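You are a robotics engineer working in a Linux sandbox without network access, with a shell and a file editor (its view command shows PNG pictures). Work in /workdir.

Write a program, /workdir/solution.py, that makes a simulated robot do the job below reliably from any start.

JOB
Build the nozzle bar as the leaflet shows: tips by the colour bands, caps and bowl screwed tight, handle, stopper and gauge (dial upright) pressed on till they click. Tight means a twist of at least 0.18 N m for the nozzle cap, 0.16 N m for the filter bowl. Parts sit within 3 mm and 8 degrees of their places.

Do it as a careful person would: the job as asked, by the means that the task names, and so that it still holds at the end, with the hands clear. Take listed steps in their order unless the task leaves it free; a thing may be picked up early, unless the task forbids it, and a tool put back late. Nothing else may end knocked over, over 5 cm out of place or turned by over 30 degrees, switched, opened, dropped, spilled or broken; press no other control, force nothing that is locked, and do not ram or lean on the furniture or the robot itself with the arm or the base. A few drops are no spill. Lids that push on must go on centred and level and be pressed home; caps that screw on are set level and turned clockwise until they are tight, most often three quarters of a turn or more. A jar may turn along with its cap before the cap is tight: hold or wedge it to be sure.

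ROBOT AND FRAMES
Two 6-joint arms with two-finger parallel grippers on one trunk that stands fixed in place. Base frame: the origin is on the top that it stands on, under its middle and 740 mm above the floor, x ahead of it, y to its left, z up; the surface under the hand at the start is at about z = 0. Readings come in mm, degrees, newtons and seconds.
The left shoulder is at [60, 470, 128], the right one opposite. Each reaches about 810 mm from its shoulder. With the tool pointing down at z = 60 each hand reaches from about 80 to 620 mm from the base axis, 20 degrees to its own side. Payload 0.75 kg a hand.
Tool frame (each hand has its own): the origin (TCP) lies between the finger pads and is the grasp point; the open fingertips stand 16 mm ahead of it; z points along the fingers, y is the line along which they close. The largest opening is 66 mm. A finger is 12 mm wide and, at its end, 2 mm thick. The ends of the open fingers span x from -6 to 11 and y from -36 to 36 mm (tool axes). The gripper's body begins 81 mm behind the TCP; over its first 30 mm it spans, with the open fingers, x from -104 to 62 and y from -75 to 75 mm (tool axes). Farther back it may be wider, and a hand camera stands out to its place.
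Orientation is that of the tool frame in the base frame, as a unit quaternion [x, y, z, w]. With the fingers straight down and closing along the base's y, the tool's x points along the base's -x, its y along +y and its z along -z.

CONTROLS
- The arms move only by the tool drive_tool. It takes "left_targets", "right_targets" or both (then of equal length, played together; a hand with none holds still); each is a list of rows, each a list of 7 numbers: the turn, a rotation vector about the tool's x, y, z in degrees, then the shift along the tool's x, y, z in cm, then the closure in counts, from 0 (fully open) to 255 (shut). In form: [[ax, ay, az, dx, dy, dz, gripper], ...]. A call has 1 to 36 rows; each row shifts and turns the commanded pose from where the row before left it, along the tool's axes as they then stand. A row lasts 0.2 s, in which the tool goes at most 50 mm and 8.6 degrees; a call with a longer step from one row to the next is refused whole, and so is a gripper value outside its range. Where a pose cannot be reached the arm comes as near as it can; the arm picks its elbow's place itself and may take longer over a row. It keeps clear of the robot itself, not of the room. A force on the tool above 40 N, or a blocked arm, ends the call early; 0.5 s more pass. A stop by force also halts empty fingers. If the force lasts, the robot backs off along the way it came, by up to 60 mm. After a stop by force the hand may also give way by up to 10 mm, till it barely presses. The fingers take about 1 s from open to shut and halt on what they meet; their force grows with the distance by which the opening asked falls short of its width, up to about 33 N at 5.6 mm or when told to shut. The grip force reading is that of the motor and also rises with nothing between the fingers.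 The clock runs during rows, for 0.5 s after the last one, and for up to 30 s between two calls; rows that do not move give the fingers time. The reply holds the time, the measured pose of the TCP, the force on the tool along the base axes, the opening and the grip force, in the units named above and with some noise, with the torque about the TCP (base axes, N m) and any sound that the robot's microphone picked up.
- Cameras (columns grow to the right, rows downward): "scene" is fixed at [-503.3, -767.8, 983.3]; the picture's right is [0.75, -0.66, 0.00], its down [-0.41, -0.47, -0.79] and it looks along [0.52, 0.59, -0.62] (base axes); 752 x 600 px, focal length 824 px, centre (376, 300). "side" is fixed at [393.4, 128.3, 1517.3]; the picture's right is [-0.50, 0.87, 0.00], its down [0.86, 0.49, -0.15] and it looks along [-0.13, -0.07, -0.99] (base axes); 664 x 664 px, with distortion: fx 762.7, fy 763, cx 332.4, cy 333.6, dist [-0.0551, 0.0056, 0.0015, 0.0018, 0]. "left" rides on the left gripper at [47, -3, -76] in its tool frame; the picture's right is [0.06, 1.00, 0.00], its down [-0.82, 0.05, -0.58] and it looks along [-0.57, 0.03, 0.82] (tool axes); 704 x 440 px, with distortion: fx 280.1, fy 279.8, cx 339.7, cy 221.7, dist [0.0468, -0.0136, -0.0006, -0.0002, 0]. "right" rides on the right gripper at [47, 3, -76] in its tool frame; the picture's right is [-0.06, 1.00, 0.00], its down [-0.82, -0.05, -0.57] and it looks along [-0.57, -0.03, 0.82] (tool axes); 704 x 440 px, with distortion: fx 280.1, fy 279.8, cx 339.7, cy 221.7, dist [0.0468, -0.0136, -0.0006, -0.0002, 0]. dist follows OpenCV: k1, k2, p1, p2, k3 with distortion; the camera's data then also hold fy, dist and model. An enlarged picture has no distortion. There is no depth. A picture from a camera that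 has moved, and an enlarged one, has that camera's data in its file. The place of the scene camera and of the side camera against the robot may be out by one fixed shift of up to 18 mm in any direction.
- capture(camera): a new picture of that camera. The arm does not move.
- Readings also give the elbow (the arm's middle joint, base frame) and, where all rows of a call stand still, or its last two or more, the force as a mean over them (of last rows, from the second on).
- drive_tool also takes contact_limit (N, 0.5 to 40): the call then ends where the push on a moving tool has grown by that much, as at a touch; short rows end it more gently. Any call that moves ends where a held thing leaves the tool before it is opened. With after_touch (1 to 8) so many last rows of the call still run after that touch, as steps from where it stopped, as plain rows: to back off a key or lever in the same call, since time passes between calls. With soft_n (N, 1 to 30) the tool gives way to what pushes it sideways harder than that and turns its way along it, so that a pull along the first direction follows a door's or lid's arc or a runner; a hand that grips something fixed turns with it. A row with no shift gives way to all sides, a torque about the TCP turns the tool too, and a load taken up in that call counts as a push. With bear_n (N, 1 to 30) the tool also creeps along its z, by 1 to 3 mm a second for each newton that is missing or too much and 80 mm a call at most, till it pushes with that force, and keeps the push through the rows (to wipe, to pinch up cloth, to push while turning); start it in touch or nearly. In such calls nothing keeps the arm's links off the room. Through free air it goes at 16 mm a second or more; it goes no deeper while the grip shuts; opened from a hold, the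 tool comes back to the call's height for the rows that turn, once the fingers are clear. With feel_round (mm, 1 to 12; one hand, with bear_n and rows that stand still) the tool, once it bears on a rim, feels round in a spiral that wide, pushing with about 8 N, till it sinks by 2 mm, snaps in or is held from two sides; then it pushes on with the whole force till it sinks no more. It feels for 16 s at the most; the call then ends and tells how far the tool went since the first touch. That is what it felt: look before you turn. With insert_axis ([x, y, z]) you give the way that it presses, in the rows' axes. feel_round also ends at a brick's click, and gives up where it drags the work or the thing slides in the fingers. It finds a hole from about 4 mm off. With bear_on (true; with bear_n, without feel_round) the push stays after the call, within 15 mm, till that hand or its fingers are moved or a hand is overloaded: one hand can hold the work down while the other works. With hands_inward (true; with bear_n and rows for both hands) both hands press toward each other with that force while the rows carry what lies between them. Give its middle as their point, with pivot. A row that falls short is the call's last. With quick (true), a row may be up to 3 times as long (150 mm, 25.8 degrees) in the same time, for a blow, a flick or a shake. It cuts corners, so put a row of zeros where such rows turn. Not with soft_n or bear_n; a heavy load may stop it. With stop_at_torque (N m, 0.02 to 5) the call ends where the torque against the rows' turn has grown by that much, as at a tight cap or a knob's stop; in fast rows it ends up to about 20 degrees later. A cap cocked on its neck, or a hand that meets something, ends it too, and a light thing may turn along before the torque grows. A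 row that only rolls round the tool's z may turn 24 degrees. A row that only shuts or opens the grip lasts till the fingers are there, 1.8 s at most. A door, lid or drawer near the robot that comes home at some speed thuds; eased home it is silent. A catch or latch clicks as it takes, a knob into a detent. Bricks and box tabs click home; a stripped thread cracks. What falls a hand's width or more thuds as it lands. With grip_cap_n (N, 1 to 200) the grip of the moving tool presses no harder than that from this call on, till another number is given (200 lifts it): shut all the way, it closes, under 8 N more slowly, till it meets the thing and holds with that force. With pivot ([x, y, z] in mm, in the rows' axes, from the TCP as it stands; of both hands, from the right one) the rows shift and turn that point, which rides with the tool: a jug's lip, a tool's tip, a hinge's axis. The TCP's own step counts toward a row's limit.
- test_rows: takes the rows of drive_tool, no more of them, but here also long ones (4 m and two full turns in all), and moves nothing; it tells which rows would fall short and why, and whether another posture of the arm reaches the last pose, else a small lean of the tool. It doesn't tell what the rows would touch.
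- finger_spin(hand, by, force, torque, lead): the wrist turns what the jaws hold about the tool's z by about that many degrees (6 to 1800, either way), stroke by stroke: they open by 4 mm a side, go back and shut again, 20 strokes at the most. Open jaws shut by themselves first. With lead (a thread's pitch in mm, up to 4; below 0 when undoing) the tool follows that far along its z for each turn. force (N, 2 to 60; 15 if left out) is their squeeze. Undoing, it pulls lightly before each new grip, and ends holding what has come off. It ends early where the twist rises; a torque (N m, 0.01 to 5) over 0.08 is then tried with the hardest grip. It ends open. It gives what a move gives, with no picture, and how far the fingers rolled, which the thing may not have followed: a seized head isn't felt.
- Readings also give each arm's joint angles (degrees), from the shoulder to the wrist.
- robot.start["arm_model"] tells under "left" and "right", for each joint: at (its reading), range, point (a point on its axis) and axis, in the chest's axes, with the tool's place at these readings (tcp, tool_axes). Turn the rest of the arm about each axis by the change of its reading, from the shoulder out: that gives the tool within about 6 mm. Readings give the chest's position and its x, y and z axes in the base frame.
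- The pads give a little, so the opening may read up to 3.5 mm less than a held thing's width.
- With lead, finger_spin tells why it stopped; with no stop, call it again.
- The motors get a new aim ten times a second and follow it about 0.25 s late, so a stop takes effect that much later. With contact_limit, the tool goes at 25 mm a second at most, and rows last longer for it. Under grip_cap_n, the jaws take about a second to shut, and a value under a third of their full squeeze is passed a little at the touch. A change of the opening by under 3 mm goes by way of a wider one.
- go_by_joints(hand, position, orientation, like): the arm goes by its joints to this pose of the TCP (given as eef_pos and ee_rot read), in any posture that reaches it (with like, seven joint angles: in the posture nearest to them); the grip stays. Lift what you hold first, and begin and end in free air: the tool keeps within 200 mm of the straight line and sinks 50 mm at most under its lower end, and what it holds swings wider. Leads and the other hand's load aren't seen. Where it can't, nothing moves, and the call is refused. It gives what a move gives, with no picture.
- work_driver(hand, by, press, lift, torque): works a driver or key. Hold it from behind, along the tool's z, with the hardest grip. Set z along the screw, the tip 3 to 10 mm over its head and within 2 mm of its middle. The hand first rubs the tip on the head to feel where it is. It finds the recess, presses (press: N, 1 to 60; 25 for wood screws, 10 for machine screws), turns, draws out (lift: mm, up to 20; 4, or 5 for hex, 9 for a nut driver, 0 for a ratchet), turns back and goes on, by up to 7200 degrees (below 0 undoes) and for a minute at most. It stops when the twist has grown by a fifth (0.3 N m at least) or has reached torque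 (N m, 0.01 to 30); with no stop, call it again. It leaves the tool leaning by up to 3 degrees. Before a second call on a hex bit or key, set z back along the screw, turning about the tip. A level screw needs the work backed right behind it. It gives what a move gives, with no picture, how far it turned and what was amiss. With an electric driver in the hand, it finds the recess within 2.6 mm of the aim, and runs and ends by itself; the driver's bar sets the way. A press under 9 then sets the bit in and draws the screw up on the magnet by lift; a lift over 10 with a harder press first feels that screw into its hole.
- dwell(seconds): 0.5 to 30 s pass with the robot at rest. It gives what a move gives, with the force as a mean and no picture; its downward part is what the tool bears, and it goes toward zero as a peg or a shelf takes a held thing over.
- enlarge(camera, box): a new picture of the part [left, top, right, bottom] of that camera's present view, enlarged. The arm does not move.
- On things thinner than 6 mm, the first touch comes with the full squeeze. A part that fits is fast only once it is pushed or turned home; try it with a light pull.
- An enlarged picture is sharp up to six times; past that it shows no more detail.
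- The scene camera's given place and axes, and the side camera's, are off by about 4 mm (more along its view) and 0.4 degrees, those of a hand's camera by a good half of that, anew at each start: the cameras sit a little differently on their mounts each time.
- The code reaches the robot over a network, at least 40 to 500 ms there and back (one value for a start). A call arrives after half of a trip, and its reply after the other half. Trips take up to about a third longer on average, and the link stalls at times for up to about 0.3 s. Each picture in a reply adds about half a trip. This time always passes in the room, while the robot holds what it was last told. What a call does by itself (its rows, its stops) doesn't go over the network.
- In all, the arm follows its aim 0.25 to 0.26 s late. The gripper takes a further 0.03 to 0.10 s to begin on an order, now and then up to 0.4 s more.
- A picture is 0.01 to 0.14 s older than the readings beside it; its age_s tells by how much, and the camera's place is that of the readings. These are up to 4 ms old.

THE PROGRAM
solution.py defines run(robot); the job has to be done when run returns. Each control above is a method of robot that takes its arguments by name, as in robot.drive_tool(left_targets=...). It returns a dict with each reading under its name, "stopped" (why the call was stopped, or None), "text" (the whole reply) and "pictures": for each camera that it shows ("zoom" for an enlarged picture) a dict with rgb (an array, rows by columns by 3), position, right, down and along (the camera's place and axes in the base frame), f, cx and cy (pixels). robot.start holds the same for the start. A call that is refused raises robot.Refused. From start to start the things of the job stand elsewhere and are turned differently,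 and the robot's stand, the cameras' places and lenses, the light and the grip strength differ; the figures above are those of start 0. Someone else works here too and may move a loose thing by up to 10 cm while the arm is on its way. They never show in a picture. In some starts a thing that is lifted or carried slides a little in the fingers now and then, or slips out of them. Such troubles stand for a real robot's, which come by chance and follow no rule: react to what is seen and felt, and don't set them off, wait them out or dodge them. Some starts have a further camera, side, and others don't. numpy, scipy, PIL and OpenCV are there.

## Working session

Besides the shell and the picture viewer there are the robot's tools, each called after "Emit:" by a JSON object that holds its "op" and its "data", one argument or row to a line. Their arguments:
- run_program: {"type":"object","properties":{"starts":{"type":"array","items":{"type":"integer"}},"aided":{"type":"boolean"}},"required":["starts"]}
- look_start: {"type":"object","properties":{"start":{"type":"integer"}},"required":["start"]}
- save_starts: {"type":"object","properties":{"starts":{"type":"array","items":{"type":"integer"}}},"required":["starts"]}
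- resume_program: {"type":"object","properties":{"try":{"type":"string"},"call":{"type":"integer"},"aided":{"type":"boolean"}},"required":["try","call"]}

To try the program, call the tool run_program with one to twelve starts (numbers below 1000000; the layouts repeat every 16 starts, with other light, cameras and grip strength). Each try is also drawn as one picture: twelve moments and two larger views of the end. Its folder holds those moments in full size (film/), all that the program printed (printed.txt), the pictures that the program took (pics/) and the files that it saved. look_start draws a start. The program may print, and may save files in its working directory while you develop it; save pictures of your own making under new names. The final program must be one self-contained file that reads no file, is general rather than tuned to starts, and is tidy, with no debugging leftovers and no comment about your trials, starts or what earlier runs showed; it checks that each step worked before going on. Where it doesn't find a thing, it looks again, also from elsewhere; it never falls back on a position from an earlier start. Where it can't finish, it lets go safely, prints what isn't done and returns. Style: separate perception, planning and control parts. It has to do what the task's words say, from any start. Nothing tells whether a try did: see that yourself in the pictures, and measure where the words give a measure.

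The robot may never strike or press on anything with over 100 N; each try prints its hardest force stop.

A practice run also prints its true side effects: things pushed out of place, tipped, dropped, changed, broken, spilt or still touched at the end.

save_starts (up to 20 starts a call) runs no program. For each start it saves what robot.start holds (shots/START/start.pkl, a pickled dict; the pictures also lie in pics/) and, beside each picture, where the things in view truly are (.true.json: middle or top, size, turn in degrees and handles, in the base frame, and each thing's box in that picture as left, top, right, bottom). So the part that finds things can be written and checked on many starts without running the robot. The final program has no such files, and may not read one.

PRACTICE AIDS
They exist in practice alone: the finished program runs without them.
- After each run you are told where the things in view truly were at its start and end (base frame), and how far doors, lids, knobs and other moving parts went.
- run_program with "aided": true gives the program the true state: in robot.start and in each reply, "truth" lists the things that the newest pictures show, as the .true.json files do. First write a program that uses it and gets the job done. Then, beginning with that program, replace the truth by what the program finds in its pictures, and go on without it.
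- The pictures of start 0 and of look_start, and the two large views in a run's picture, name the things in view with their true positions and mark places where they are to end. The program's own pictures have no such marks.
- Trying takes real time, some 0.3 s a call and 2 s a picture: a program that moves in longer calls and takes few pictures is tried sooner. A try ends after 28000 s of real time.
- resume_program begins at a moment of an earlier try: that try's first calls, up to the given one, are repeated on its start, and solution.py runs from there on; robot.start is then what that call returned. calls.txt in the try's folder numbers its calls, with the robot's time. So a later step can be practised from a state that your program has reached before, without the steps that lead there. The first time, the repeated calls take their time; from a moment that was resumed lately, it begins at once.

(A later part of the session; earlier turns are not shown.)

```bash
cd /workdir; wc -l src/*; cat src/00_head.py src/10_geometry.py src/20_solids.py src/30_models.py
```

```text
    17 src/00_head.py
    99 src/10_geometry.py
   158 src/20_solids.py
   161 src/30_models.py
   246 src/40_fit.py
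    96 src/50_survey.py
   196 src/55_parts.py
    60 src/57_world.py
    51 src/60_linkage.py
   335 src/65_planner.py
   234 src/70_arm.py
   165 src/75_crew.py
   285 src/80_fitter.py
   104 src/90_job.py
  2207 total
"""Builds the nozzle bar with two arms, guided by fixed cameras and hand cameras.

Parts of this file: geometry, models of the things, perception, planning, control, the job.
Lengths are in mm, angles in radians unless a name says otherwise; poses are 4 x 4 matrices.
"""
import contextlib
import functools
import itertools
from dataclasses import dataclass

import cv2
import numpy as np
from scipy.optimize import linear_sum_assignment
from scipy.spatial import ConvexHull
from scipy.spatial.distance import cdist
from scipy.spatial.transform import Rotation


# ======================================================================================
# Geometry
# ======================================================================================

DEG = np.pi / 180
EX, EY, EZ = np.eye(3)


def unit(v):
    return v / np.maximum(np.linalg.norm(v, axis=-1, keepdims=True), 1e-12)


def wrap(angle, period=2 * np.pi):
    return (angle + period / 2) % period - period / 2


def angle_between(a, b):
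    return np.arctan2(np.linalg.norm(np.cross(a, b)), a @ b)


def heading(v):
    return np.arctan2(v[1], v[0])


def rot(vector):
    return cv2.Rodrigues(np.asarray(vector, float))[0]


def rotvec(R):
    return Rotation.from_matrix(R).as_rotvec()


def swing(a, b):
    """The least rotation that takes direction a to direction b."""
    return rot(unit(np.cross(a, b)) * angle_between(a, b))


def frame(t=(0, 0, 0), R=None):
    T = np.eye(4)
    T[:3, 3] = t
    if R is not None:
        T[:3, :3] = R
    return T


def inverse(T):
    return frame(-T[:3, :3].T @ T[:3, 3], T[:3, :3].T)


def carry(T, points):
    return np.asarray(points, float) @ T[:3, :3].T + T[:3, 3]


def nudge(d):
    """The pose of a small change: a shift, then a rotation vector."""
    return frame(d[:3], rot(d[3:]))


def change(A, B):
    """The small change, in A's axes, that takes pose A to pose B."""
    D = inverse(A) @ B
    return np.r_[D[:3, 3], rotvec(D[:3, :3])]


def blend(A, B, share):
    return A @ nudge(change(A, B) * share)


def lifted(T, height):
    return frame((0, 0, height)) @ T


def backed(T, distance):
    return T @ frame((0, 0, -distance))


def tilt(T):
    return angle_between(T[:3, 2], EZ)


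def adjoint(T):
    """Takes a small change in a child's axes to its parent's; T is the child's pose."""
    R, (x, y, z) = T[:3, :3], T[:3, 3]
    lever = np.array([[0, -z, y], [z, 0, -x], [-y, x, 0]])
    return np.block([[R, lever @ R], [np.zeros((3, 3)), R]])


def spread(shift, turn_deg):
    """A covariance of small changes, from standard deviations."""
    return np.diag(np.r_[np.broadcast_to(shift, 3), np.broadcast_to(turn_deg, 3) * DEG] ** 2)


def spread_at(T, axes, shift, turn_deg):
    """The covariance of changes to pose T, from standard deviations in other axes."""
    lever = adjoint(inverse(T) @ axes)
    return lever @ spread(shift, turn_deg) @ lever.T


# ======================================================================================
# Solids and their paints
# ======================================================================================

# The colours of a face that looks up and of an upright one, in a picture balanced on the table.
PAINTS = {
    "table": ((135, 180, 140), (135, 180, 140)), "grey": ((154, 162, 161), (112, 124, 115)),
    "steel": ((185, 195, 188), (110, 120, 108)), "hole": ((50, 50, 54), (30, 32, 33)),
    "blue": ((48, 100, 180), (12, 72, 138)), "yellow": ((230, 192, 55), (190, 152, 6)),
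    "red": ((228, 58, 45), (140, 35, 15)), "green": ((50, 168, 75), (5, 92, 28)),
    "black": ((48, 49, 48), (16, 26, 18)), "dark": ((8, 16, 9), (3, 9, 4)),
    "white": ((250, 252, 242), (185, 195, 175)), "orange": ((250, 130, 45), (190, 100, 15)),
    "brass": ((160, 125, 10), (110, 95, 6)), "mesh": ((110, 130, 112), (68, 95, 70)),
    "glass": ((132, 162, 178), (105, 138, 138)), "finger": ((36, 42, 32), (26, 32, 22)),
    "plug": ((245, 248, 235), (140, 150, 128)), "pocket": ((115, 110, 95), (115, 110, 95)),
}
PAINT = {name: number for number, name in enumerate(PAINTS)}
PALETTE = np.array(list(PAINTS.values()), float)
TABLE_COLOUR = PALETTE[PAINT["table"], 0]


class Lathe:
    """A solid of revolution. Its profile runs from the foot's middle, round the outside, to the
    top's middle, as (radius, height, paint of the face that ends there)."""

    def __init__(self, *profile, at=None):
        self.at = np.eye(4) if at is None else at
        self.r, self.z = np.array([corner[:2] for corner in profile], float).T
        self.paint = np.array([PAINT[corner[2]] for corner in profile[1:]])
        self.slant = unit(np.c_[np.diff(self.z), -np.diff(self.r)])
        self.middle = np.array([0, 0, (self.z.min() + self.z.max()) / 2])
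        self.reach = np.hypot(self.r, self.z - self.middle[2]).max()
        self.sides = ConvexHull(np.c_[np.r_[self.r, -self.r], np.r_[self.z, self.z]]).equations
        self.corners = np.array([(r * np.cos(a), r * np.sin(a), z) for r, z in zip(self.r, self.z) if r > 0
                                 for a in np.arange(8) * np.pi / 4])

    def distance(self, points):
        """How far points lie outside the solid's hull."""
        flat = np.c_[np.hypot(points[:, 0], points[:, 1]), points[:, 2]]
        return (flat @ self.sides[:, :2].T + self.sides[:, 2]).max(1)

    def hit(self, eye, rays):
        """Where rays from the eye first meet the solid: distance, normal and paint."""
        r0, z0, dr, dz = self.r[:-1], self.z[:-1], np.diff(self.r), np.diff(self.z)
        flat = np.abs(dz) < 1e-6
        slope = dr / np.where(flat, 1, dz)
        dx, dy, up = rays[:, :1], rays[:, 1:2], rays[:, 2:]
        at_eye = r0 + slope * (eye[2] - z0)
        a = dx * dx + dy * dy - (slope * up) ** 2
        b = eye[0] * dx + eye[1] * dy - at_eye * slope * up
        with np.errstate(invalid="ignore", divide="ignore"):
            root = np.sqrt(b * b - a * (eye[0] ** 2 + eye[1] ** 2 - at_eye ** 2))
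            t = np.where(flat, (z0 - eye[2]) / up, (-b - np.sign(dz) * root) / a)
            radius = np.hypot(eye[0] + t * dx, eye[1] + t * dy)
            share = np.where(flat, (radius - r0) / dr, (eye[2] + t * up - z0) / dz)
            t = np.where((share >= 0) & (share <= 1) & (t > 0), t, np.inf)
        face = t.argmin(1)
        t = t[np.arange(len(t)), face]
        outward = unit(eye[:2] + np.minimum(t, 1e6)[:, None] * rays[:, :2])
        return t, np.c_[outward * self.slant[face, :1], self.slant[face, 1]], self.paint[face]

    def edges(self, eye, spacing):
        """Points and directions along its rims and along its outline as seen from the eye."""
        points, directions = [], []
        for r, z in zip(self.r, self.z):
            if r > 0:
                angle = np.linspace(0, 2 * np.pi, int(2 * np.pi * r / spacing) + 8, endpoint=False)
                ring = np.c_[np.cos(angle), np.sin(angle), 0 * angle]
                points.append(ring * r + z * EZ)
                directions.append(np.cross(EZ, ring))
        for k, (outward, upward) in enumerate(self.slant):
            if outward > 0.3:
                lean = self.r[k] - upward / outward * (eye[2] - self.z[k])
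                half = np.arccos(np.clip(lean / (np.hypot(*eye[:2]) + 1e-9), -1, 1))
                for angle in (heading(eye) - half, heading(eye) + half):
                    side = np.array([np.cos(angle), np.sin(angle), 0])
                    ends = np.outer(self.r[k:k + 2], side) + np.outer(self.z[k:k + 2], EZ)
                    points.append(points_along(*ends, spacing))
                    directions.append(np.tile(unit(ends[1] - ends[0]), (len(points[-1]), 1)))
        return np.vstack(points), np.vstack(directions)


class Block:
    """The convex solid spanned by some corners."""

    def __init__(self, corners, paint):
        self.at = np.eye(4)
        self.corners = np.array(corners, float)
        self.paint = PAINT[paint]
        hull = ConvexHull(self.corners)
        self.planes = hull.equations[np.unique(hull.equations.round(4), axis=0, return_index=True)[1]]
        self.ridges = [
            (self.corners[np.delete(hull.simplices[a], k)], hull.equations[[a, b]])
            for a, neighbours in enumerate(hull.neighbors) for k, b in enumerate(neighbours)
            if a < b and hull.equations[a, :3] @ hull.equations[b, :3] < 0.9999]
        self.middle = self.corners.mean(0)
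        self.reach = np.linalg.norm(self.corners - self.middle, axis=1).max()

    def distance(self, points):
        return (points @ self.planes[:, :3].T + self.planes[:, 3]).max(1)

    def hit(self, eye, rays):
        speed = rays @ self.planes[:, :3].T
        speed[speed == 0] = 1e-12
        t = -(self.planes[:, :3] @ eye + self.planes[:, 3]) / speed
        entry = np.where(speed < 0, t, -np.inf)
        first, last = entry.max(1), np.where(speed > 0, t, np.inf).min(1)
        return (np.where((first <= last) & (first > 0), first, np.inf),
                self.planes[entry.argmax(1), :3], np.full(len(rays), self.paint))

    def edges(self, eye, spacing):
        points, directions = [np.zeros((0, 3))], [np.zeros((0, 3))]
        for ends, planes in self.ridges:
            facing = (planes[:, :3] @ eye + planes[:, 3] > 0).sum()
            if facing == 1 or facing == 2 and planes[0, :3] @ planes[1, :3] < 0.5:
                points.append(points_along(*ends, spacing))
                directions.append(np.tile(unit(ends[1] - ends[0]), (len(points[-1]), 1)))
        return np.vstack(points), np.vstack(directions)


def points_along(a, b, spacing):
    count = int(np.linalg.norm(b - a) / spacing + 0.5001)
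    return a + np.outer((np.arange(count) + 0.5) / max(count, 1), b - a)


def box(xs, ys, zs, paint):
    return Block(list(itertools.product(xs, ys, zs)), paint)


def rounded_beam(half_width, ys, zs, radius, paint):
    """A beam along y whose long edges are rounded."""
    arc = [(np.cos(a), np.sin(a)) for a in np.linspace(0, np.pi / 2, 4)]
    return Block([(side * (half_width - radius + radius * c), y, z + way * radius * (s - 1))
                  for side in (-1, 1) for y in ys for way, z in zip((-1, 1), zs) for c, s in arc], paint)


def placed(solids, T):
    """Solids with their poses, when their model stands at T."""
    return [(solid, T @ solid.at) for solid in solids]


def cast(scene, eye, rays):
    """What unit rays from the eye first meet among placed solids: distance, normal, paint and
    the solid's number."""
    distance, normal = np.full(len(rays), 1e6), np.tile(EZ, (len(rays), 1))
    paint, which = np.full(len(rays), PAINT["table"]), np.full(len(rays), -1)
    for number, (solid, T) in enumerate(scene):
        R = T[:3, :3]
        to_middle = R @ solid.middle + T[:3, 3] - eye
        near = np.flatnonzero(to_middle @ to_middle - (rays @ to_middle) ** 2 < solid.reach ** 2)
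        if len(near):
            t, n, p = solid.hit((eye - T[:3, 3]) @ R, rays[near] @ R)
            nearer = t < distance[near]
            at = near[nearer]
            distance[at], normal[at], paint[at], which[at] = t[nearer], n[nearer] @ R.T, p[nearer], number
    return distance, normal, paint, which


# ======================================================================================
# Models of the things
# ======================================================================================

# The bar's axes: origin on the table under its middle, y along it to the filter, z up.
BAR_TOP = 50.0
NECK_YS, NECK_TOP = (105.0, 35.0, -35.0, -105.0), 78.0
FILTER_Y, FILTER_TOP = 245.0, 70.0
STEM_Y, STEM_FOOT, STEM_TOP = 170.0, 64.0, 78.5
GAUGE_Y, STOPPER_Y, PORT_TOP = -175.0, -240.0, 66.7
BRACKETS = [box((-41, 41), (y - 13, y + 13), (0, 8), "steel") for y in (-207, 205)]


def bar_solids(bands):
    """The bare bar with these colours of the bands."""
    def post(y, *profile):
        return Lathe(*profile, at=frame((0, y, 0)))

    top = BAR_TOP
    solids = [
        rounded_beam(16.1, (-263.4, 277.5), (top - 30.5, top), 4, "grey"),
        post(FILTER_Y, (0, 30), (26, 30, "grey"), (26, 56, "grey"), (19.9, 56, "grey"),
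             (19.9, FILTER_TOP - 1.2, "grey"), (19, FILTER_TOP - 0.2, "grey"), (13, FILTER_TOP - 0.2, "grey"),
             (13, 56, "hole"), (0, 56, "hole")),
        post(STEM_Y, (0, top), (13, top, "grey"), (13, STEM_FOOT, "grey"), (4, STEM_FOOT, "grey"),
             (4, STEM_TOP - 1, "steel"), (3, STEM_TOP, "steel"), (0, STEM_TOP, "steel")),
        Lathe((0, 277.5), (7.8, 277.5, "brass"), (7.8, 309, "brass"), (0, 309, "brass"),
              at=frame((0, 0, 35), rot(-EX * np.pi / 2)))]
    for y, colour in zip(NECK_YS, bands):
        solids.append(rounded_beam(16.15, (y - 14.6, y + 14.6), (top - 30.55, top + 0.05), 4, colour))
        solids.append(post(y, (0, top), (10.8, top, "grey"), (10.8, NECK_TOP - 1, "grey"),
                           (10.1, NECK_TOP - 0.3, "grey"), (7.5, NECK_TOP - 0.3, "grey"),
                           (7.5, top + 1, "hole"), (0, top + 1, "hole")))
    for y, radius, bore, colour in ((GAUGE_Y, 9, 4.3, "blue"), (STOPPER_Y, 11, 6.3, "red")):
        solids.append(post(y, (0, top), (radius, top, "grey"), (radius, PORT_TOP - 2.8, "grey"),
                           (radius, PORT_TOP, colour), (bore, PORT_TOP, colour), (bore, top + 1, "hole"),
                           (0, top + 1, "hole")))
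    return solids


# The rack's axes: origin on the table under its middle, y along it as on the bar.
RACK_HALF, RACK_TOP, STOPPER_POCKET_Y = (22.5, 245.5), 18.0, -55.0
POCKETS = {225: 7.4, 185: 7.4, 145: 5.4, 105: 5.4, 65: 5.4, 5: 4.4, -55: 6.4, -95: 5.4, -135: 5.4, -175: 7.4, -215: 7.4}
RACK = [box((-RACK_HALF[0], RACK_HALF[0]), (-RACK_HALF[1], RACK_HALF[1]), (0, RACK_TOP), "white"),
        *[Lathe((0, 0), (radius, 0, "pocket"), (radius, 0.1, "pocket"), (0, 0.1, "pocket"), at=frame((0, y, RACK_TOP)))
          for y, radius in POCKETS.items()]]

# The leaflet's axes: origin at the middle of its lower edge, y along that, leaning toward x.
LEAFLET_HALF, LEAFLET_LENGTH = 212.0, 305.0
LEAFLET_UP = np.array([np.sin(30 * DEG), 0, np.cos(30 * DEG)])
LEAFLET = [Block([corner + y * EY for corner in (0 * EX, LEAFLET_UP * LEAFLET_LENGTH, 200 * EX)
                  for y in (-LEAFLET_HALF, LEAFLET_HALF)], "white")]


def pillar(radius, height, at):
    return Lathe((0, 0), (radius, 0, "finger"), (radius, height, "finger"), (0, height, "finger"), at=at)


# The robot's trunk and the pedestals of its arms, in its base frame.
ROBOT = [pillar(48, 30, frame()), pillar(38, 105, frame()),
         pillar(26, 700, frame((0, 0, 90), rot(-EY * 19 * DEG))),
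         *[pillar(radius, height, frame((60, y, 0))) for y in (-470, 470) for radius, height in ((104, 22), (62, 165))]]


def finger_solids(opening, *sections):
    """Both fingers in the tool's axes; a section is (z, least and most x, least and most y)."""
    return [Block([(x, side * (opening / 2 + y), z) for z, xs, ys in pair for x in xs for y in ys], "finger")
            for side in (-1, 1) for pair in zip(sections, sections[1:])]


FULL_OPENING = 66.0
FINGER_TIP = (16, (-1.45, 8.5), (-0.4, 1.3))
FINGER_OUTLINE = (FINGER_TIP, (-25, (-16.7, 10.8), (3.8, 35.6)))
FINGER_BULK = (FINGER_TIP, (-25, (-17, 17), (3.5, 20)), (-62, (-35, 33), (5, 27)))


@dataclass(eq=False)
class Kind:
    """A kind of part. Its axes: origin at the middle of its foot, z up when it is in place."""
    name: str
    paint: str  # by which it is spotted
    solids: list
    tilts: tuple  # at which it can rest on the table, in degrees about its y
    width: float  # between the fingers
    pinch: float  # the height on its axis at which it is gripped
    pad: tuple  # where that point lies in the tool's axes
    turns: int = 0  # how many ways round are right for it; 0 for any
    pocket: float = 6.0  # the height of its foot when it stands in the rack
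    slack: float = 0.25  # how far its true outline may be from the model's

    def __post_init__(self):
        self.corners = np.vstack([solid.corners for solid in self.solids])
        self.height = self.corners[:, 2].max()
        self.middle = self.height / 2 * EZ
        self.reach = np.linalg.norm(self.corners - self.middle, axis=1).max()

    def resting(self, tilt_deg, turn):
        """A pose in which it rests on the table with its middle over the origin."""
        R = rot(EZ * turn) @ rot(EY * tilt_deg * DEG)
        return frame((*-(R @ self.middle)[:2], -(self.corners @ R[2]).min()), R)


def nozzle_tip(paint):
    return Kind(f"{paint} tip", paint, [Lathe(
        (0, 0), (5, 0, paint), (5, 6, paint), (9.9, 6, paint), (9.9, 8.8, paint), (6.7, 8.8, paint),
        (6.6, 19.5, paint), (4.15, 25, paint), (1.1, 25, paint), (0, 25, "hole"))],
        tilts=(0, 106), width=13.3, pinch=17, pad=(2.5, 0, 12.5), pocket=12)


TIPS = {paint: nozzle_tip(paint) for paint in ("blue", "yellow", "red")}
STRAINER = Kind("strainer", "green", [Lathe(
    (0, 0), (6.2, 0, "mesh"), (6.9, 0.7, "mesh"), (6.9, 24, "mesh"), (9.8, 24, "green"), (9.8, 32, "green"),
    (5.4, 32, "green"), (5.4, 24, "green"), (0, 24, "grey"))],
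    tilts=(0, 84, 180), width=19.6, pinch=29, pad=(2.5, 0, 12))
CAP = Kind("nozzle cap", "black", [Lathe(
    (0, 20), (11.3, 20, "dark"), (11.3, 0, "dark"), (15.6, 0, "black"), (15.6, 22.6, "black"),
    (14.2, 24, "black"), (7, 24, "black"), (7, 20, "dark"), (0, 20, "dark"))],
    tilts=(0, 90, 180), width=32, pinch=14, pad=(0.5, 0, 10), slack=0.5)
SCREEN = Kind("filter screen", "orange", [Lathe(
    (0, 0), (10.5, 0, "orange"), (12, 1.5, "orange"), (12, 5, "orange"), (12, 53, "mesh"),
    (12, 56.5, "orange"), (10.5, 58, "orange"), (0, 58, "orange"))],
    tilts=(0, 90), width=24, pinch=47, pad=(1.5, 0, 9))
BOWL = Kind("filter bowl", "glass", [Lathe((0, 0), (24.6, 0, "glass"), (24.6, 60, "glass"), (0, 60, "glass"))],
            tilts=(0, 90), width=49.3, pinch=45, pad=(0.5, 0, 7), slack=0.5)
HANDLE = Kind("valve handle", "red", [
    Lathe((0, 0), (11, 0, "red"), (11, 16, "red"), (0, 16, "red")),
    rounded_beam(5.55, (-27.5, 27.5), (0, 15.9), 2, "red")],
    tilts=(0, 90, 180), width=22, pinch=9, pad=(2, 0, 11.5), turns=2)
GAUGE = Kind("pressure gauge", "black", [Lathe(
    (0, 0), (3.3, 0, "brass"), (4, 0.7, "brass"), (4, 12, "brass"), (7, 12, "brass"), (7, 22, "brass"),
    (22, 22, "black"), (22, 40, "black"), (19.6, 40, "black"), (0, 40, "white"))],
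    tilts=(0, 50, 90, 180), width=44, pinch=31, pad=(1.5, 0, 9), turns=1)
STOPPER = Kind("stopper", "white", [Lathe(
    (0, 0), (5, 0, "plug"), (6, 1, "plug"), (6, 12, "plug"), (9.5, 12, "plug"), (9.5, 26, "plug"),
    (7.5, 28, "plug"), (0, 28, "plug"))],
    tilts=(0, 90, 180), width=19, pinch=22, pad=(2, 0, 11))
STOPPER_POCKET = frame((0, STOPPER_POCKET_Y, STOPPER.pocket))
KINDS = [STRAINER, *TIPS.values(), CAP, SCREEN, BOWL, HANDLE, GAUGE, STOPPER]
HANDLE_SPAN = 55.0


@dataclass(eq=False)
class Part:
    kind: Kind
    pose: np.ndarray
    seen_from: float = np.inf  # the distance of the nearest camera that has seen it there
    dial_read: bool = False

    @property
    def turn_known(self):
        return self.kind is not GAUGE or self.dial_read

    @property
    def middle(self):
        return carry(self.pose, self.kind.middle)

    @property
    def solids(self):
        return placed(self.kind.solids, self.pose)
```

```bash
cd /workdir; cat src/60_linkage.py src/65_planner.py
```

```text
# ======================================================================================
# Planning: an arm's kinematics
# ======================================================================================

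JOINT_RANGE = np.array([(-170, 170), (-100, 66), (28, 172), (-170, 170), (12, 122), (-170, 170)]) * DEG
UPPER_ARM, FOREARM, HAND, ELBOW_BEND = 305.85, 300.0, 199.75, 11.227 * DEG


class Linkage:
    """Six joints: waist, shoulder, elbow, forearm roll, wrist and tool roll."""

    def __init__(self, shoulder, mirrored):
        self.shoulder = np.array(shoulder, float)
        self.signs = np.array([-1, 1, 1, -1, 1, -1]) if mirrored else np.ones(6)

    def frames(self, angles):
        """A point on each joint's axis, that axis, and the tool's pose."""
        waist, shoulder, elbow, twist, wrist, roll = angles * self.signs
        plane = rot(EZ * waist)
        bend = self.shoulder + plane @ rot(EY * (shoulder + ELBOW_BEND))[:, 2] * UPPER_ARM
        fore = plane @ rot(EY * (shoulder + elbow)) @ rot(EZ * twist)
        centre = bend + fore[:, 2] * FOREARM
        R = fore @ rot(EY * wrist) @ rot(EZ * roll)
        points = np.array([self.shoulder, self.shoulder, bend, centre, centre, centre])
        axes = np.array([EZ, plane[:, 1], plane[:, 1], fore[:, 2], fore[:, 1], R[:, 2]])
        return points, axes * self.signs[:, None], frame(centre + R[:, 2] * HAND, R)

    def pose(self, angles):
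        return self.frames(angles)[2]

    def jacobian(self, angles):
        """The small change of the tool's pose, in its own axes, for each joint."""
        points, axes, T = self.frames(angles)
        return np.c_[np.cross(axes, T[:3, 3] - points) @ T[:3, :3], axes @ T[:3, :3]].T

    def angles(self, T):
        """The angles for a pose of the tool, elbow up; out of reach, those of the stretched arm."""
        way = T[:3, 3] - T[:3, 2] * HAND - self.shoulder
        out, span = np.hypot(*way[:2]), np.linalg.norm(way)
        cosine = (UPPER_ARM ** 2 + span ** 2 - FOREARM ** 2) / (2 * UPPER_ARM * span)
        upper = np.arctan2(out, way[2]) - np.arccos(np.clip(cosine, -1, 1))
        fore = np.arctan2(out - UPPER_ARM * np.sin(upper), way[2] - UPPER_ARM * np.cos(upper))
        M = (rot(EZ * heading(way)) @ rot(EY * fore)).T @ T[:3, :3]
        return self.signs * [heading(way), upper - ELBOW_BEND, fore - upper + ELBOW_BEND, heading(M[:, 2]),
                             np.arccos(np.clip(M[2, 2], -1, 1)), np.arctan2(M[2, 1], -M[2, 0])]


def within_range(angles, spare=0):
    return bool(((angles >= JOINT_RANGE[:, 0] + spare) & (angles <= JOINT_RANGE[:, 1] - spare)).all())


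# ======================================================================================
# Planning: grasps, places and routes
# ======================================================================================

PITCHES = np.array([0, 2, 4, 6, 9, 13, 18, 24, 31, 38, 45, 52]) * DEG
TURNS = np.arange(24) * 15 * DEG
DETOUR_COST = 7.0
CARRY_HEIGHTS = (75, 105, 135, 180, 240)

# Balls (x, y, z, radius) that cover the gripper's body, its camera and the wrist.
BODY_BALLS = np.array([*[(x, y, -97, 19) for x in (-18, 18) for y in (-60, -30, 0, 30, 60)],
                       *[(x, y, -98, 19) for x in (-88, -62, -40, 46) for y in (-14, 14)],
                       (55, 0, -92, 24), (-78, 0, -118, 28), (48, 0, -120, 26),
                       (0, 0, -135, 44), (0, 0, -170, 42), (0, 0, -200, 44)], float)


@functools.lru_cache(maxsize=64)
def empty_hand(opening):
    """Balls in the tool's axes that cover the hand."""
    sections = np.array([(z, *xs, *ys) for z, xs, ys in FINGER_BULK])[::-1]
    levels = [[np.interp(z, sections[:, 0], column) for column in sections.T] for z in np.linspace(16, -62, 9)]
    points = [(x, side * (opening / 2 + y), z) for z, x0, x1, *ys in levels
              for x in np.linspace(x0, x1, 4) for y in ys for side in (-1, 1)]
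    return np.vstack([np.c_[points, np.zeros(len(points))], BODY_BALLS])


class Obstacles:
    def __init__(self, scene):
        self.scene = [(solid, inverse(T)) for solid, T in scene]
        self.middles = np.array([carry(T, solid.middle) for solid, T in scene])
        self.reaches = np.array([solid.reach for solid, _ in scene])

    def gap(self, points, radii, enough=30.0):
        """The least gap between balls and these solids or the table."""
        least = min(enough, (points[:, 2] - radii).min())
        near = cdist(self.middles, points) - self.reaches[:, None] - radii < least
        for number in np.flatnonzero(near.any(1)):
            solid, T = self.scene[number]
            least = min(least, (solid.distance(carry(T, points[near[number]])) - radii[near[number]]).min())
        return least

    def hand_gap(self, tool, balls, enough=30.0):
        return self.gap(carry(tool, balls[:, :3]), balls[:, 3], enough)

    def arm_gap(self, arm, angles, balls):
        joints, _, tool = arm.linkage.frames(angles + arm.offsets)
        forearm = carry(arm.base, np.linspace(joints[2], joints[3], 7)[:-1])
        return min(self.hand_gap(arm.base @ tool, balls), self.gap(forearm, np.full(6, 40.0)))


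def outward(arm, point):
    return unit((point - carry(arm.base, arm.linkage.shoulder)) * (1, 1, 0))


def within_reach(arm, tool):
    """The pose, leaned about its origin as little as brings it within the arm's reach; or None."""
    hinge = np.cross(outward(arm, tool[:3, 3]), EZ)
    for lean in sorted(np.arange(-40, 41, 2) * DEG, key=abs):
        leaned = frame(tool[:3, 3], rot(hinge * lean) @ tool[:3, :3])
        if within_range(arm.angles_for(leaned)):
            return leaned
    return None


def joint_cost(arm, tool):
    """How awkward a pose is for an arm's joints; infinite if they can't take it with room to spare."""
    angles = arm.angles_for(tool)
    if not within_range(angles, np.array([5, 3, 0, 15, 4, 10]) * DEG):
        return np.inf
    stretch = max(0, 1 - (angles[2] - JOINT_RANGE[2, 0]) / (25 * DEG))
    return stretch + 0.5 * abs(angles[3]) + 0.25 * abs(angles[5] - arm.angles[5])


def crowding(obstacles, tool, balls, ways_out):
    """How cramped a hand is at a pose and on its ways out; infinite if it doesn't fit."""
    if obstacles.hand_gap(tool, balls, 0) < -0.5:
        return np.inf
    gap = min(obstacles.hand_gap(pose, balls, 10) for pose in (lifted(tool, 8), *ways_out))
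    return (10 - gap) ** 2 / 14 if gap > 0 else np.inf


def lean(hold):
    """The angle between the fingers and the way in which the held part goes on."""
    return angle_between(hold[:3, 2], -EZ)


def between_fingers(hold, kind):
    """A part's pose in the tool's axes once the fingers have centred and squared it."""
    pinch = carry(hold, kind.pinch * EZ)
    R = swing(hold[:3, 2], hold[:3, 2] * (1, 0, 1)) @ hold[:3, :3]
    return frame(pinch * (1, 0, 1) - R @ (kind.pinch * EZ), R)


def way_cost(arms, start, end):
    """A rough cost of taking a part from one point to another: high if no one arm reaches both."""
    spans = [[np.linalg.norm((point - arm.linkage.shoulder)[:2]) for point in (start, end)] for arm in arms]
    return min(DETOUR_COST, *(max(first - 550, 0) / 25 + max(last - 550, 0) / 20 for first, last in spans)
               ) + np.linalg.norm(end - start) / 500


@dataclass
class Grasp:
    """A way to grip a part: its pose in the tool's axes, its width, and the opening to come with."""
    arm: "Arm"
    hold: np.ndarray
    width: float
    opening: float
    cost: float

    def tool(self, pose):
        return pose @ inverse(self.hold)


@dataclass
class Placing:
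    """A pose to bring a held part to: in its socket, or else on the table."""
    pose: np.ndarray
    in_socket: bool
    cost: float


def closing_lines(arm, part):
    """The directions along which the fingers can close on a part, with its width and a cost."""
    R = part.pose[:3, :3]
    if part.kind is HANDLE:
        lines = [(R @ rot(EZ * turn * DEG) @ (way * EX), HANDLE.width, abs(turn) / 15)
                 for turn in (0, -12, 12) for way in (-1, 1)] + [(way * R[:, 1], HANDLE_SPAN, 2) for way in (-1, 1)]
    else:
        level = abs(R[2, 2]) > np.cos(12 * DEG)
        first = unit(np.cross(R[:, 2], outward(arm, part.middle) if level else EZ))
        lines = [(rot(R[:, 2] * turn) @ first, part.kind.width, 0) for turn in TURNS]
    return [(line, width, cost + 4 * abs(line[2])) for line, width, cost in lines if abs(line[2]) < 0.55]


class Planner:
    def __init__(self, world, arms):
        self.world, self.arms = world, arms

    def obstacles(self, without=None):
        return Obstacles(self.world.solids(without))

    # ----- gripping

    def grasps(self, part, obstacles, pitches=PITCHES):
        """For each arm and each lean of the fingers, the best ways to grip a part; cheapest first."""
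        kind, found = part.kind, {}
        pinch = carry(part.pose, kind.pinch * EZ)
        for arm in self.arms:
            for (closing, width, line_cost), pitch in itertools.product(closing_lines(arm, part),
                                                                        np.unique(np.r_[-pitches, pitches])):
                along = rot(closing * pitch) @ unit(closing * closing[2] - EZ)
                R = np.c_[np.cross(closing, along), closing, along]
                tool = frame(pinch - R @ kind.pad, R)
                hold = inverse(tool) @ part.pose
                key = (arm.hand, width, round(np.arctan2(hold[0, 2], -hold[2, 2]) / DEG),
                       round(heading(hold[1, :3]) / DEG) if kind.turns else 0)
                cost = line_cost + lean(hold) / (12 * DEG) + abs(pitch) / (30 * DEG) + joint_cost(arm, tool)
                if kind in TIPS.values() and lean(hold) > 100 * DEG:
                    continue
                for spare, extra in ((15, 0), (8, 1.5)):
                    if cost + extra < (found[key].cost if key in found else np.inf):
                        opening = min(width + spare, FULL_OPENING)
                        total = cost + extra + crowding(obstacles, tool, empty_hand(opening),
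                                                        (backed(tool, 22), backed(tool, 50)))
                        if total < (found[key].cost if key in found else np.inf):
                            found[key] = Grasp(arm, hold, width, opening, total)
        return sorted(found.values(), key=lambda grasp: grasp.cost)

    # ----- placing

    def best_turn(self, grasp, kind, pose, turns, rise, obstacles):
        """Of these turns about a part's axis, given with a cost, the best one to bring it to a pose."""
        balls, best = empty_hand(min(grasp.width + 8, FULL_OPENING)), (np.inf, None)
        for turn, extra in turns:
            turned = pose @ frame(R=rot(EZ * turn))
            tool = grasp.tool(turned)
            cost = extra + (np.pi - tilt(tool)) / (30 * DEG)
            if cost < best[0]:
                cost += max(joint_cost(grasp.arm, tool), joint_cost(grasp.arm, lifted(tool, rise)))
            if cost < best[0]:
                cost += crowding(obstacles, lifted(tool, 2), balls, (lifted(tool, rise + 15), backed(tool, 35)))
            if cost < best[0]:
                best = (cost, turned)
        return best

    def free_turns(self, grasp, pose):
        """All turns about a part's axis, counted from one at which the fingers close level and across the arm."""
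        across = np.cross(pose[:3, 2], outward(grasp.arm, pose[:3, 3]) if abs(pose[2, 2]) > 0.9 else EZ)
        return heading(across @ pose[:3, :3]) - heading(grasp.hold[1, :3]) + TURNS

    def seating(self, grasp, step, obstacles, turn_known=True):
        """The best way to bring a held part to its socket; a wrong way round costs another grip."""
        kind = step.kind
        pose = self.world.bar @ frame((0, step.y, step.rest))
        if lean(grasp.hold) > 75 * DEG:
            return None
        keyed = kind.turns and turn_known
        turns = [(2 * np.pi * k / kind.turns, 0) for k in range(kind.turns if keyed else 0)]
        turns += [(turn, 5 if keyed else 0.7 * abs(np.sin(turn + heading(grasp.hold[1, :3]) - np.pi / 2)))
                  for turn in self.free_turns(grasp, pose)]
        cost, pose = self.best_turn(grasp, kind, pose, turns, step.entry + 4 - step.rest, obstacles)
        return Placing(pose, True, cost) if cost < np.inf else None

    def direct(self, part, step, obstacles, seatings, pitches=PITCHES):
        """The cheapest grasp that takes a part straight to its socket, and the cost in all."""
        best = (np.inf, None)
        for grasp in self.grasps(part, obstacles, pitches):
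            if grasp.cost < best[0]:
                key = (grasp.arm.hand, grasp.width, *np.round(grasp.hold[:3, 2 - 2 * bool(part.kind.turns):3], 2).ravel())
                if key not in seatings:
                    seatings[key] = self.seating(grasp, step, obstacles, part.turn_known)
                if seatings[key] and grasp.cost + seatings[key].cost < best[0]:
                    best = (grasp.cost + seatings[key].cost, grasp)
        return best

    def roomy_spots(self, kind, obstacles):
        """Free spots on the table: some that both arms reach, and one that is handy for each."""
        points = grid(np.arange(110, 470, 20), np.arange(-300, 301, 20), [0])
        room = np.min([solid.distance(carry(T, points + 10 * EZ)) for solid, T in obstacles.scene], 0) - kind.reach
        spans = np.array([np.linalg.norm((points - carry(arm.base, arm.linkage.shoulder))[:, :2], axis=1)
                          for arm in self.arms])
        cramped = np.where(room > 14, np.maximum(60 - room, 0) / 12, np.inf)
        cramped += np.maximum(170 - np.linalg.norm(points, axis=1), 0) / 20
        spots = []
        for span, count in ((spans.max(0), 4), *((span, 1) for span in spans)):
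            cost = cramped + ((span - 380) / 110) ** 2
            for _ in range(count):
                spots.append(points[cost.argmin()])
                cost[np.linalg.norm(points - spots[-1], axis=1) < 45] = np.inf
        return spots

    def stopovers(self, step, obstacles):
        """Poses on the table from which a part can go to its socket, with what that costs: first
        standing ones, then lying ones."""
        kind, seatings = step.kind, {}
        spots = self.roomy_spots(kind, obstacles)
        for tilt_deg, turns, pitches in ((0, TURNS[:12:3] if kind is HANDLE else [0], PITCHES[[0, 2, 4, 6]]),
                                         (kind.tilts[1], TURNS[::2], PITCHES[6:])):
            poses = [frame(spot) @ kind.resting(tilt_deg, turn) for spot in spots for turn in turns]
            costs = [self.direct(Part(kind, pose), step, obstacles, seatings, pitches)[0] for pose in poses]
            yield sorted(((cost, pose) for cost, pose in zip(costs, poses) if cost < np.inf), key=lambda s: s[0])

    def setting_down(self, grasp, kind, stopovers, obstacles):
        """The best of these stopovers to bring a held part to."""
        best = None
        for onward, pose in stopovers:
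            if best and onward + DETOUR_COST >= best.cost:
                break
            turns = (0, np.pi) if kind is HANDLE else self.free_turns(grasp, pose)
            cost, pose = self.best_turn(grasp, kind, pose, [(turn, 0) for turn in turns], 15, obstacles)
            if cost + onward + DETOUR_COST < (best.cost if best else np.inf):
                best = Placing(pose, False, cost + onward + DETOUR_COST)
        return best

    def choose_grasp(self, part, step):
        """The grasp with which a part's way to its socket begins, or None."""
        obstacles = self.obstacles(part)
        cost, best = self.direct(part, step, obstacles, {})
        if cost > DETOUR_COST + 3:
            grasps = self.grasps(part, obstacles)
            for stopovers in self.stopovers(step, obstacles) if grasps else ():
                for grasp in grasps:
                    if stopovers and grasp.cost + DETOUR_COST + stopovers[0][0] < cost:
                        placing = self.setting_down(grasp, part.kind, stopovers, obstacles)
                        if placing and grasp.cost + placing.cost < cost:
                            cost, best = grasp.cost + placing.cost, grasp
                if best:
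                    break
        return best

    def choose_placing(self, grasp, step, turn_known, socket=True):
        """Where to take a part that is in the hand, or None."""
        obstacles = self.obstacles()
        best = self.seating(grasp, step, obstacles, turn_known) if socket else None
        if not best or best.cost > DETOUR_COST + 3:
            for stopovers in self.stopovers(step, obstacles):
                options = [best, self.setting_down(grasp, step.kind, stopovers, obstacles)]
                best = min(filter(None, options), key=lambda placing: placing.cost, default=None)
                if best:
                    break
        return best

    # ----- looking and travelling

    def vantage(self, point, distance, arms=None, away_from=None):
        """An arm and a pose from which its camera sees a point, by choice from another side."""
        obstacles, balls, best = self.obstacles(), empty_hand(FULL_OPENING), (np.inf, None, None)
        scene = self.world.solids(loose=False)
        for arm, turn, slant in itertools.product(arms or self.arms, TURNS[::2], (0, 15, 30, 45)):
            hinge = np.cross(outward(arm, point), EZ)
            R = rot(hinge * slant * DEG) @ rot(EZ * turn) @ np.diag([-1, 1, -1])
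            tool = frame(point - R @ (20 - 0.25 * distance, 0, distance), R)
            sight = point - carry(tool, arm.mount[:3, 3])
            cost = slant / 15 + joint_cost(arm, tool) + (0 if away_from is None else 6 * unit(sight) @ away_from)
            if cost < best[0] and obstacles.hand_gap(tool, balls) > 24:
                cost += 3 * (cast(scene, point - sight, unit(sight)[None])[0][0] < np.linalg.norm(sight) - 30)
                best = min(best, (cost, arm, tool), key=lambda option: option[0])
        return best[1:]

    def route(self, arm, goal, load=None):
        """A path to a pose: up, over and down, no higher than it needs to be; or None."""
        obstacles, balls = self.obstacles(), empty_hand(round(arm.opening))
        if load:
            balls = np.vstack([balls, np.c_[carry(load.pose, load.kind.corners), 0 * load.kind.corners[:, 0]]])
        ends = (arm.tool, goal)
        bottoms = [(carry(T, balls[:, :3])[:, 2] - balls[:, 3]).min() for T in ends]
        wanted = min(obstacles.hand_gap(T, balls, 14) for T in ends) - 3
        best = (-np.inf, None)
        for height, tucked in itertools.product(CARRY_HEIGHTS, (False, True)):
            up, over = (within_reach(arm, lifted(T, max(height - bottom, 0))) for T, bottom in zip(ends, bottoms))
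            if up is None or over is None:
                continue
            corners = [arm.angles_for(up), arm.angles_for(over)]
            if tucked:
                middle = arm.pose((corners[0] + corners[1]) / 2)
                span = np.linalg.norm((middle[:3, 3] - carry(arm.base, arm.linkage.shoulder))[:2])
                middle = within_reach(arm, frame(outward(arm, middle[:3, 3]) * (330 - span)) @ middle)
                if middle is None:
                    continue
                corners.insert(1, arm.angles_for(middle))
            sweep = [angles for a, b in zip(corners, corners[1:])
                     for angles in np.linspace(a, b, int(np.abs(b - a).max() / (3 * DEG)) + 2)[1:]]
            climb, descent = arm.line(up), arm.line(goal, over)
            lowest = min((carry(arm.pose(angles), balls[:, :3])[:, 2] - balls[:, 3]).min() for angles in sweep)
            short = np.linalg.norm(change(up, over) * (1, 1, 1, 60, 60, 60)) < 30
            spare = min(min(obstacles.arm_gap(arm, angles, balls) for angles in sweep) - (wanted if short else 16),
                        min(obstacles.arm_gap(arm, angles, balls) for angles in (climb + descent)[::2]) - wanted,
                        lowest - 65)
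            if spare > best[0]:
                best = (spare, climb + sweep + descent)
            if spare >= 0:
                break
        return best[1] if best[0] > -10 else None
```

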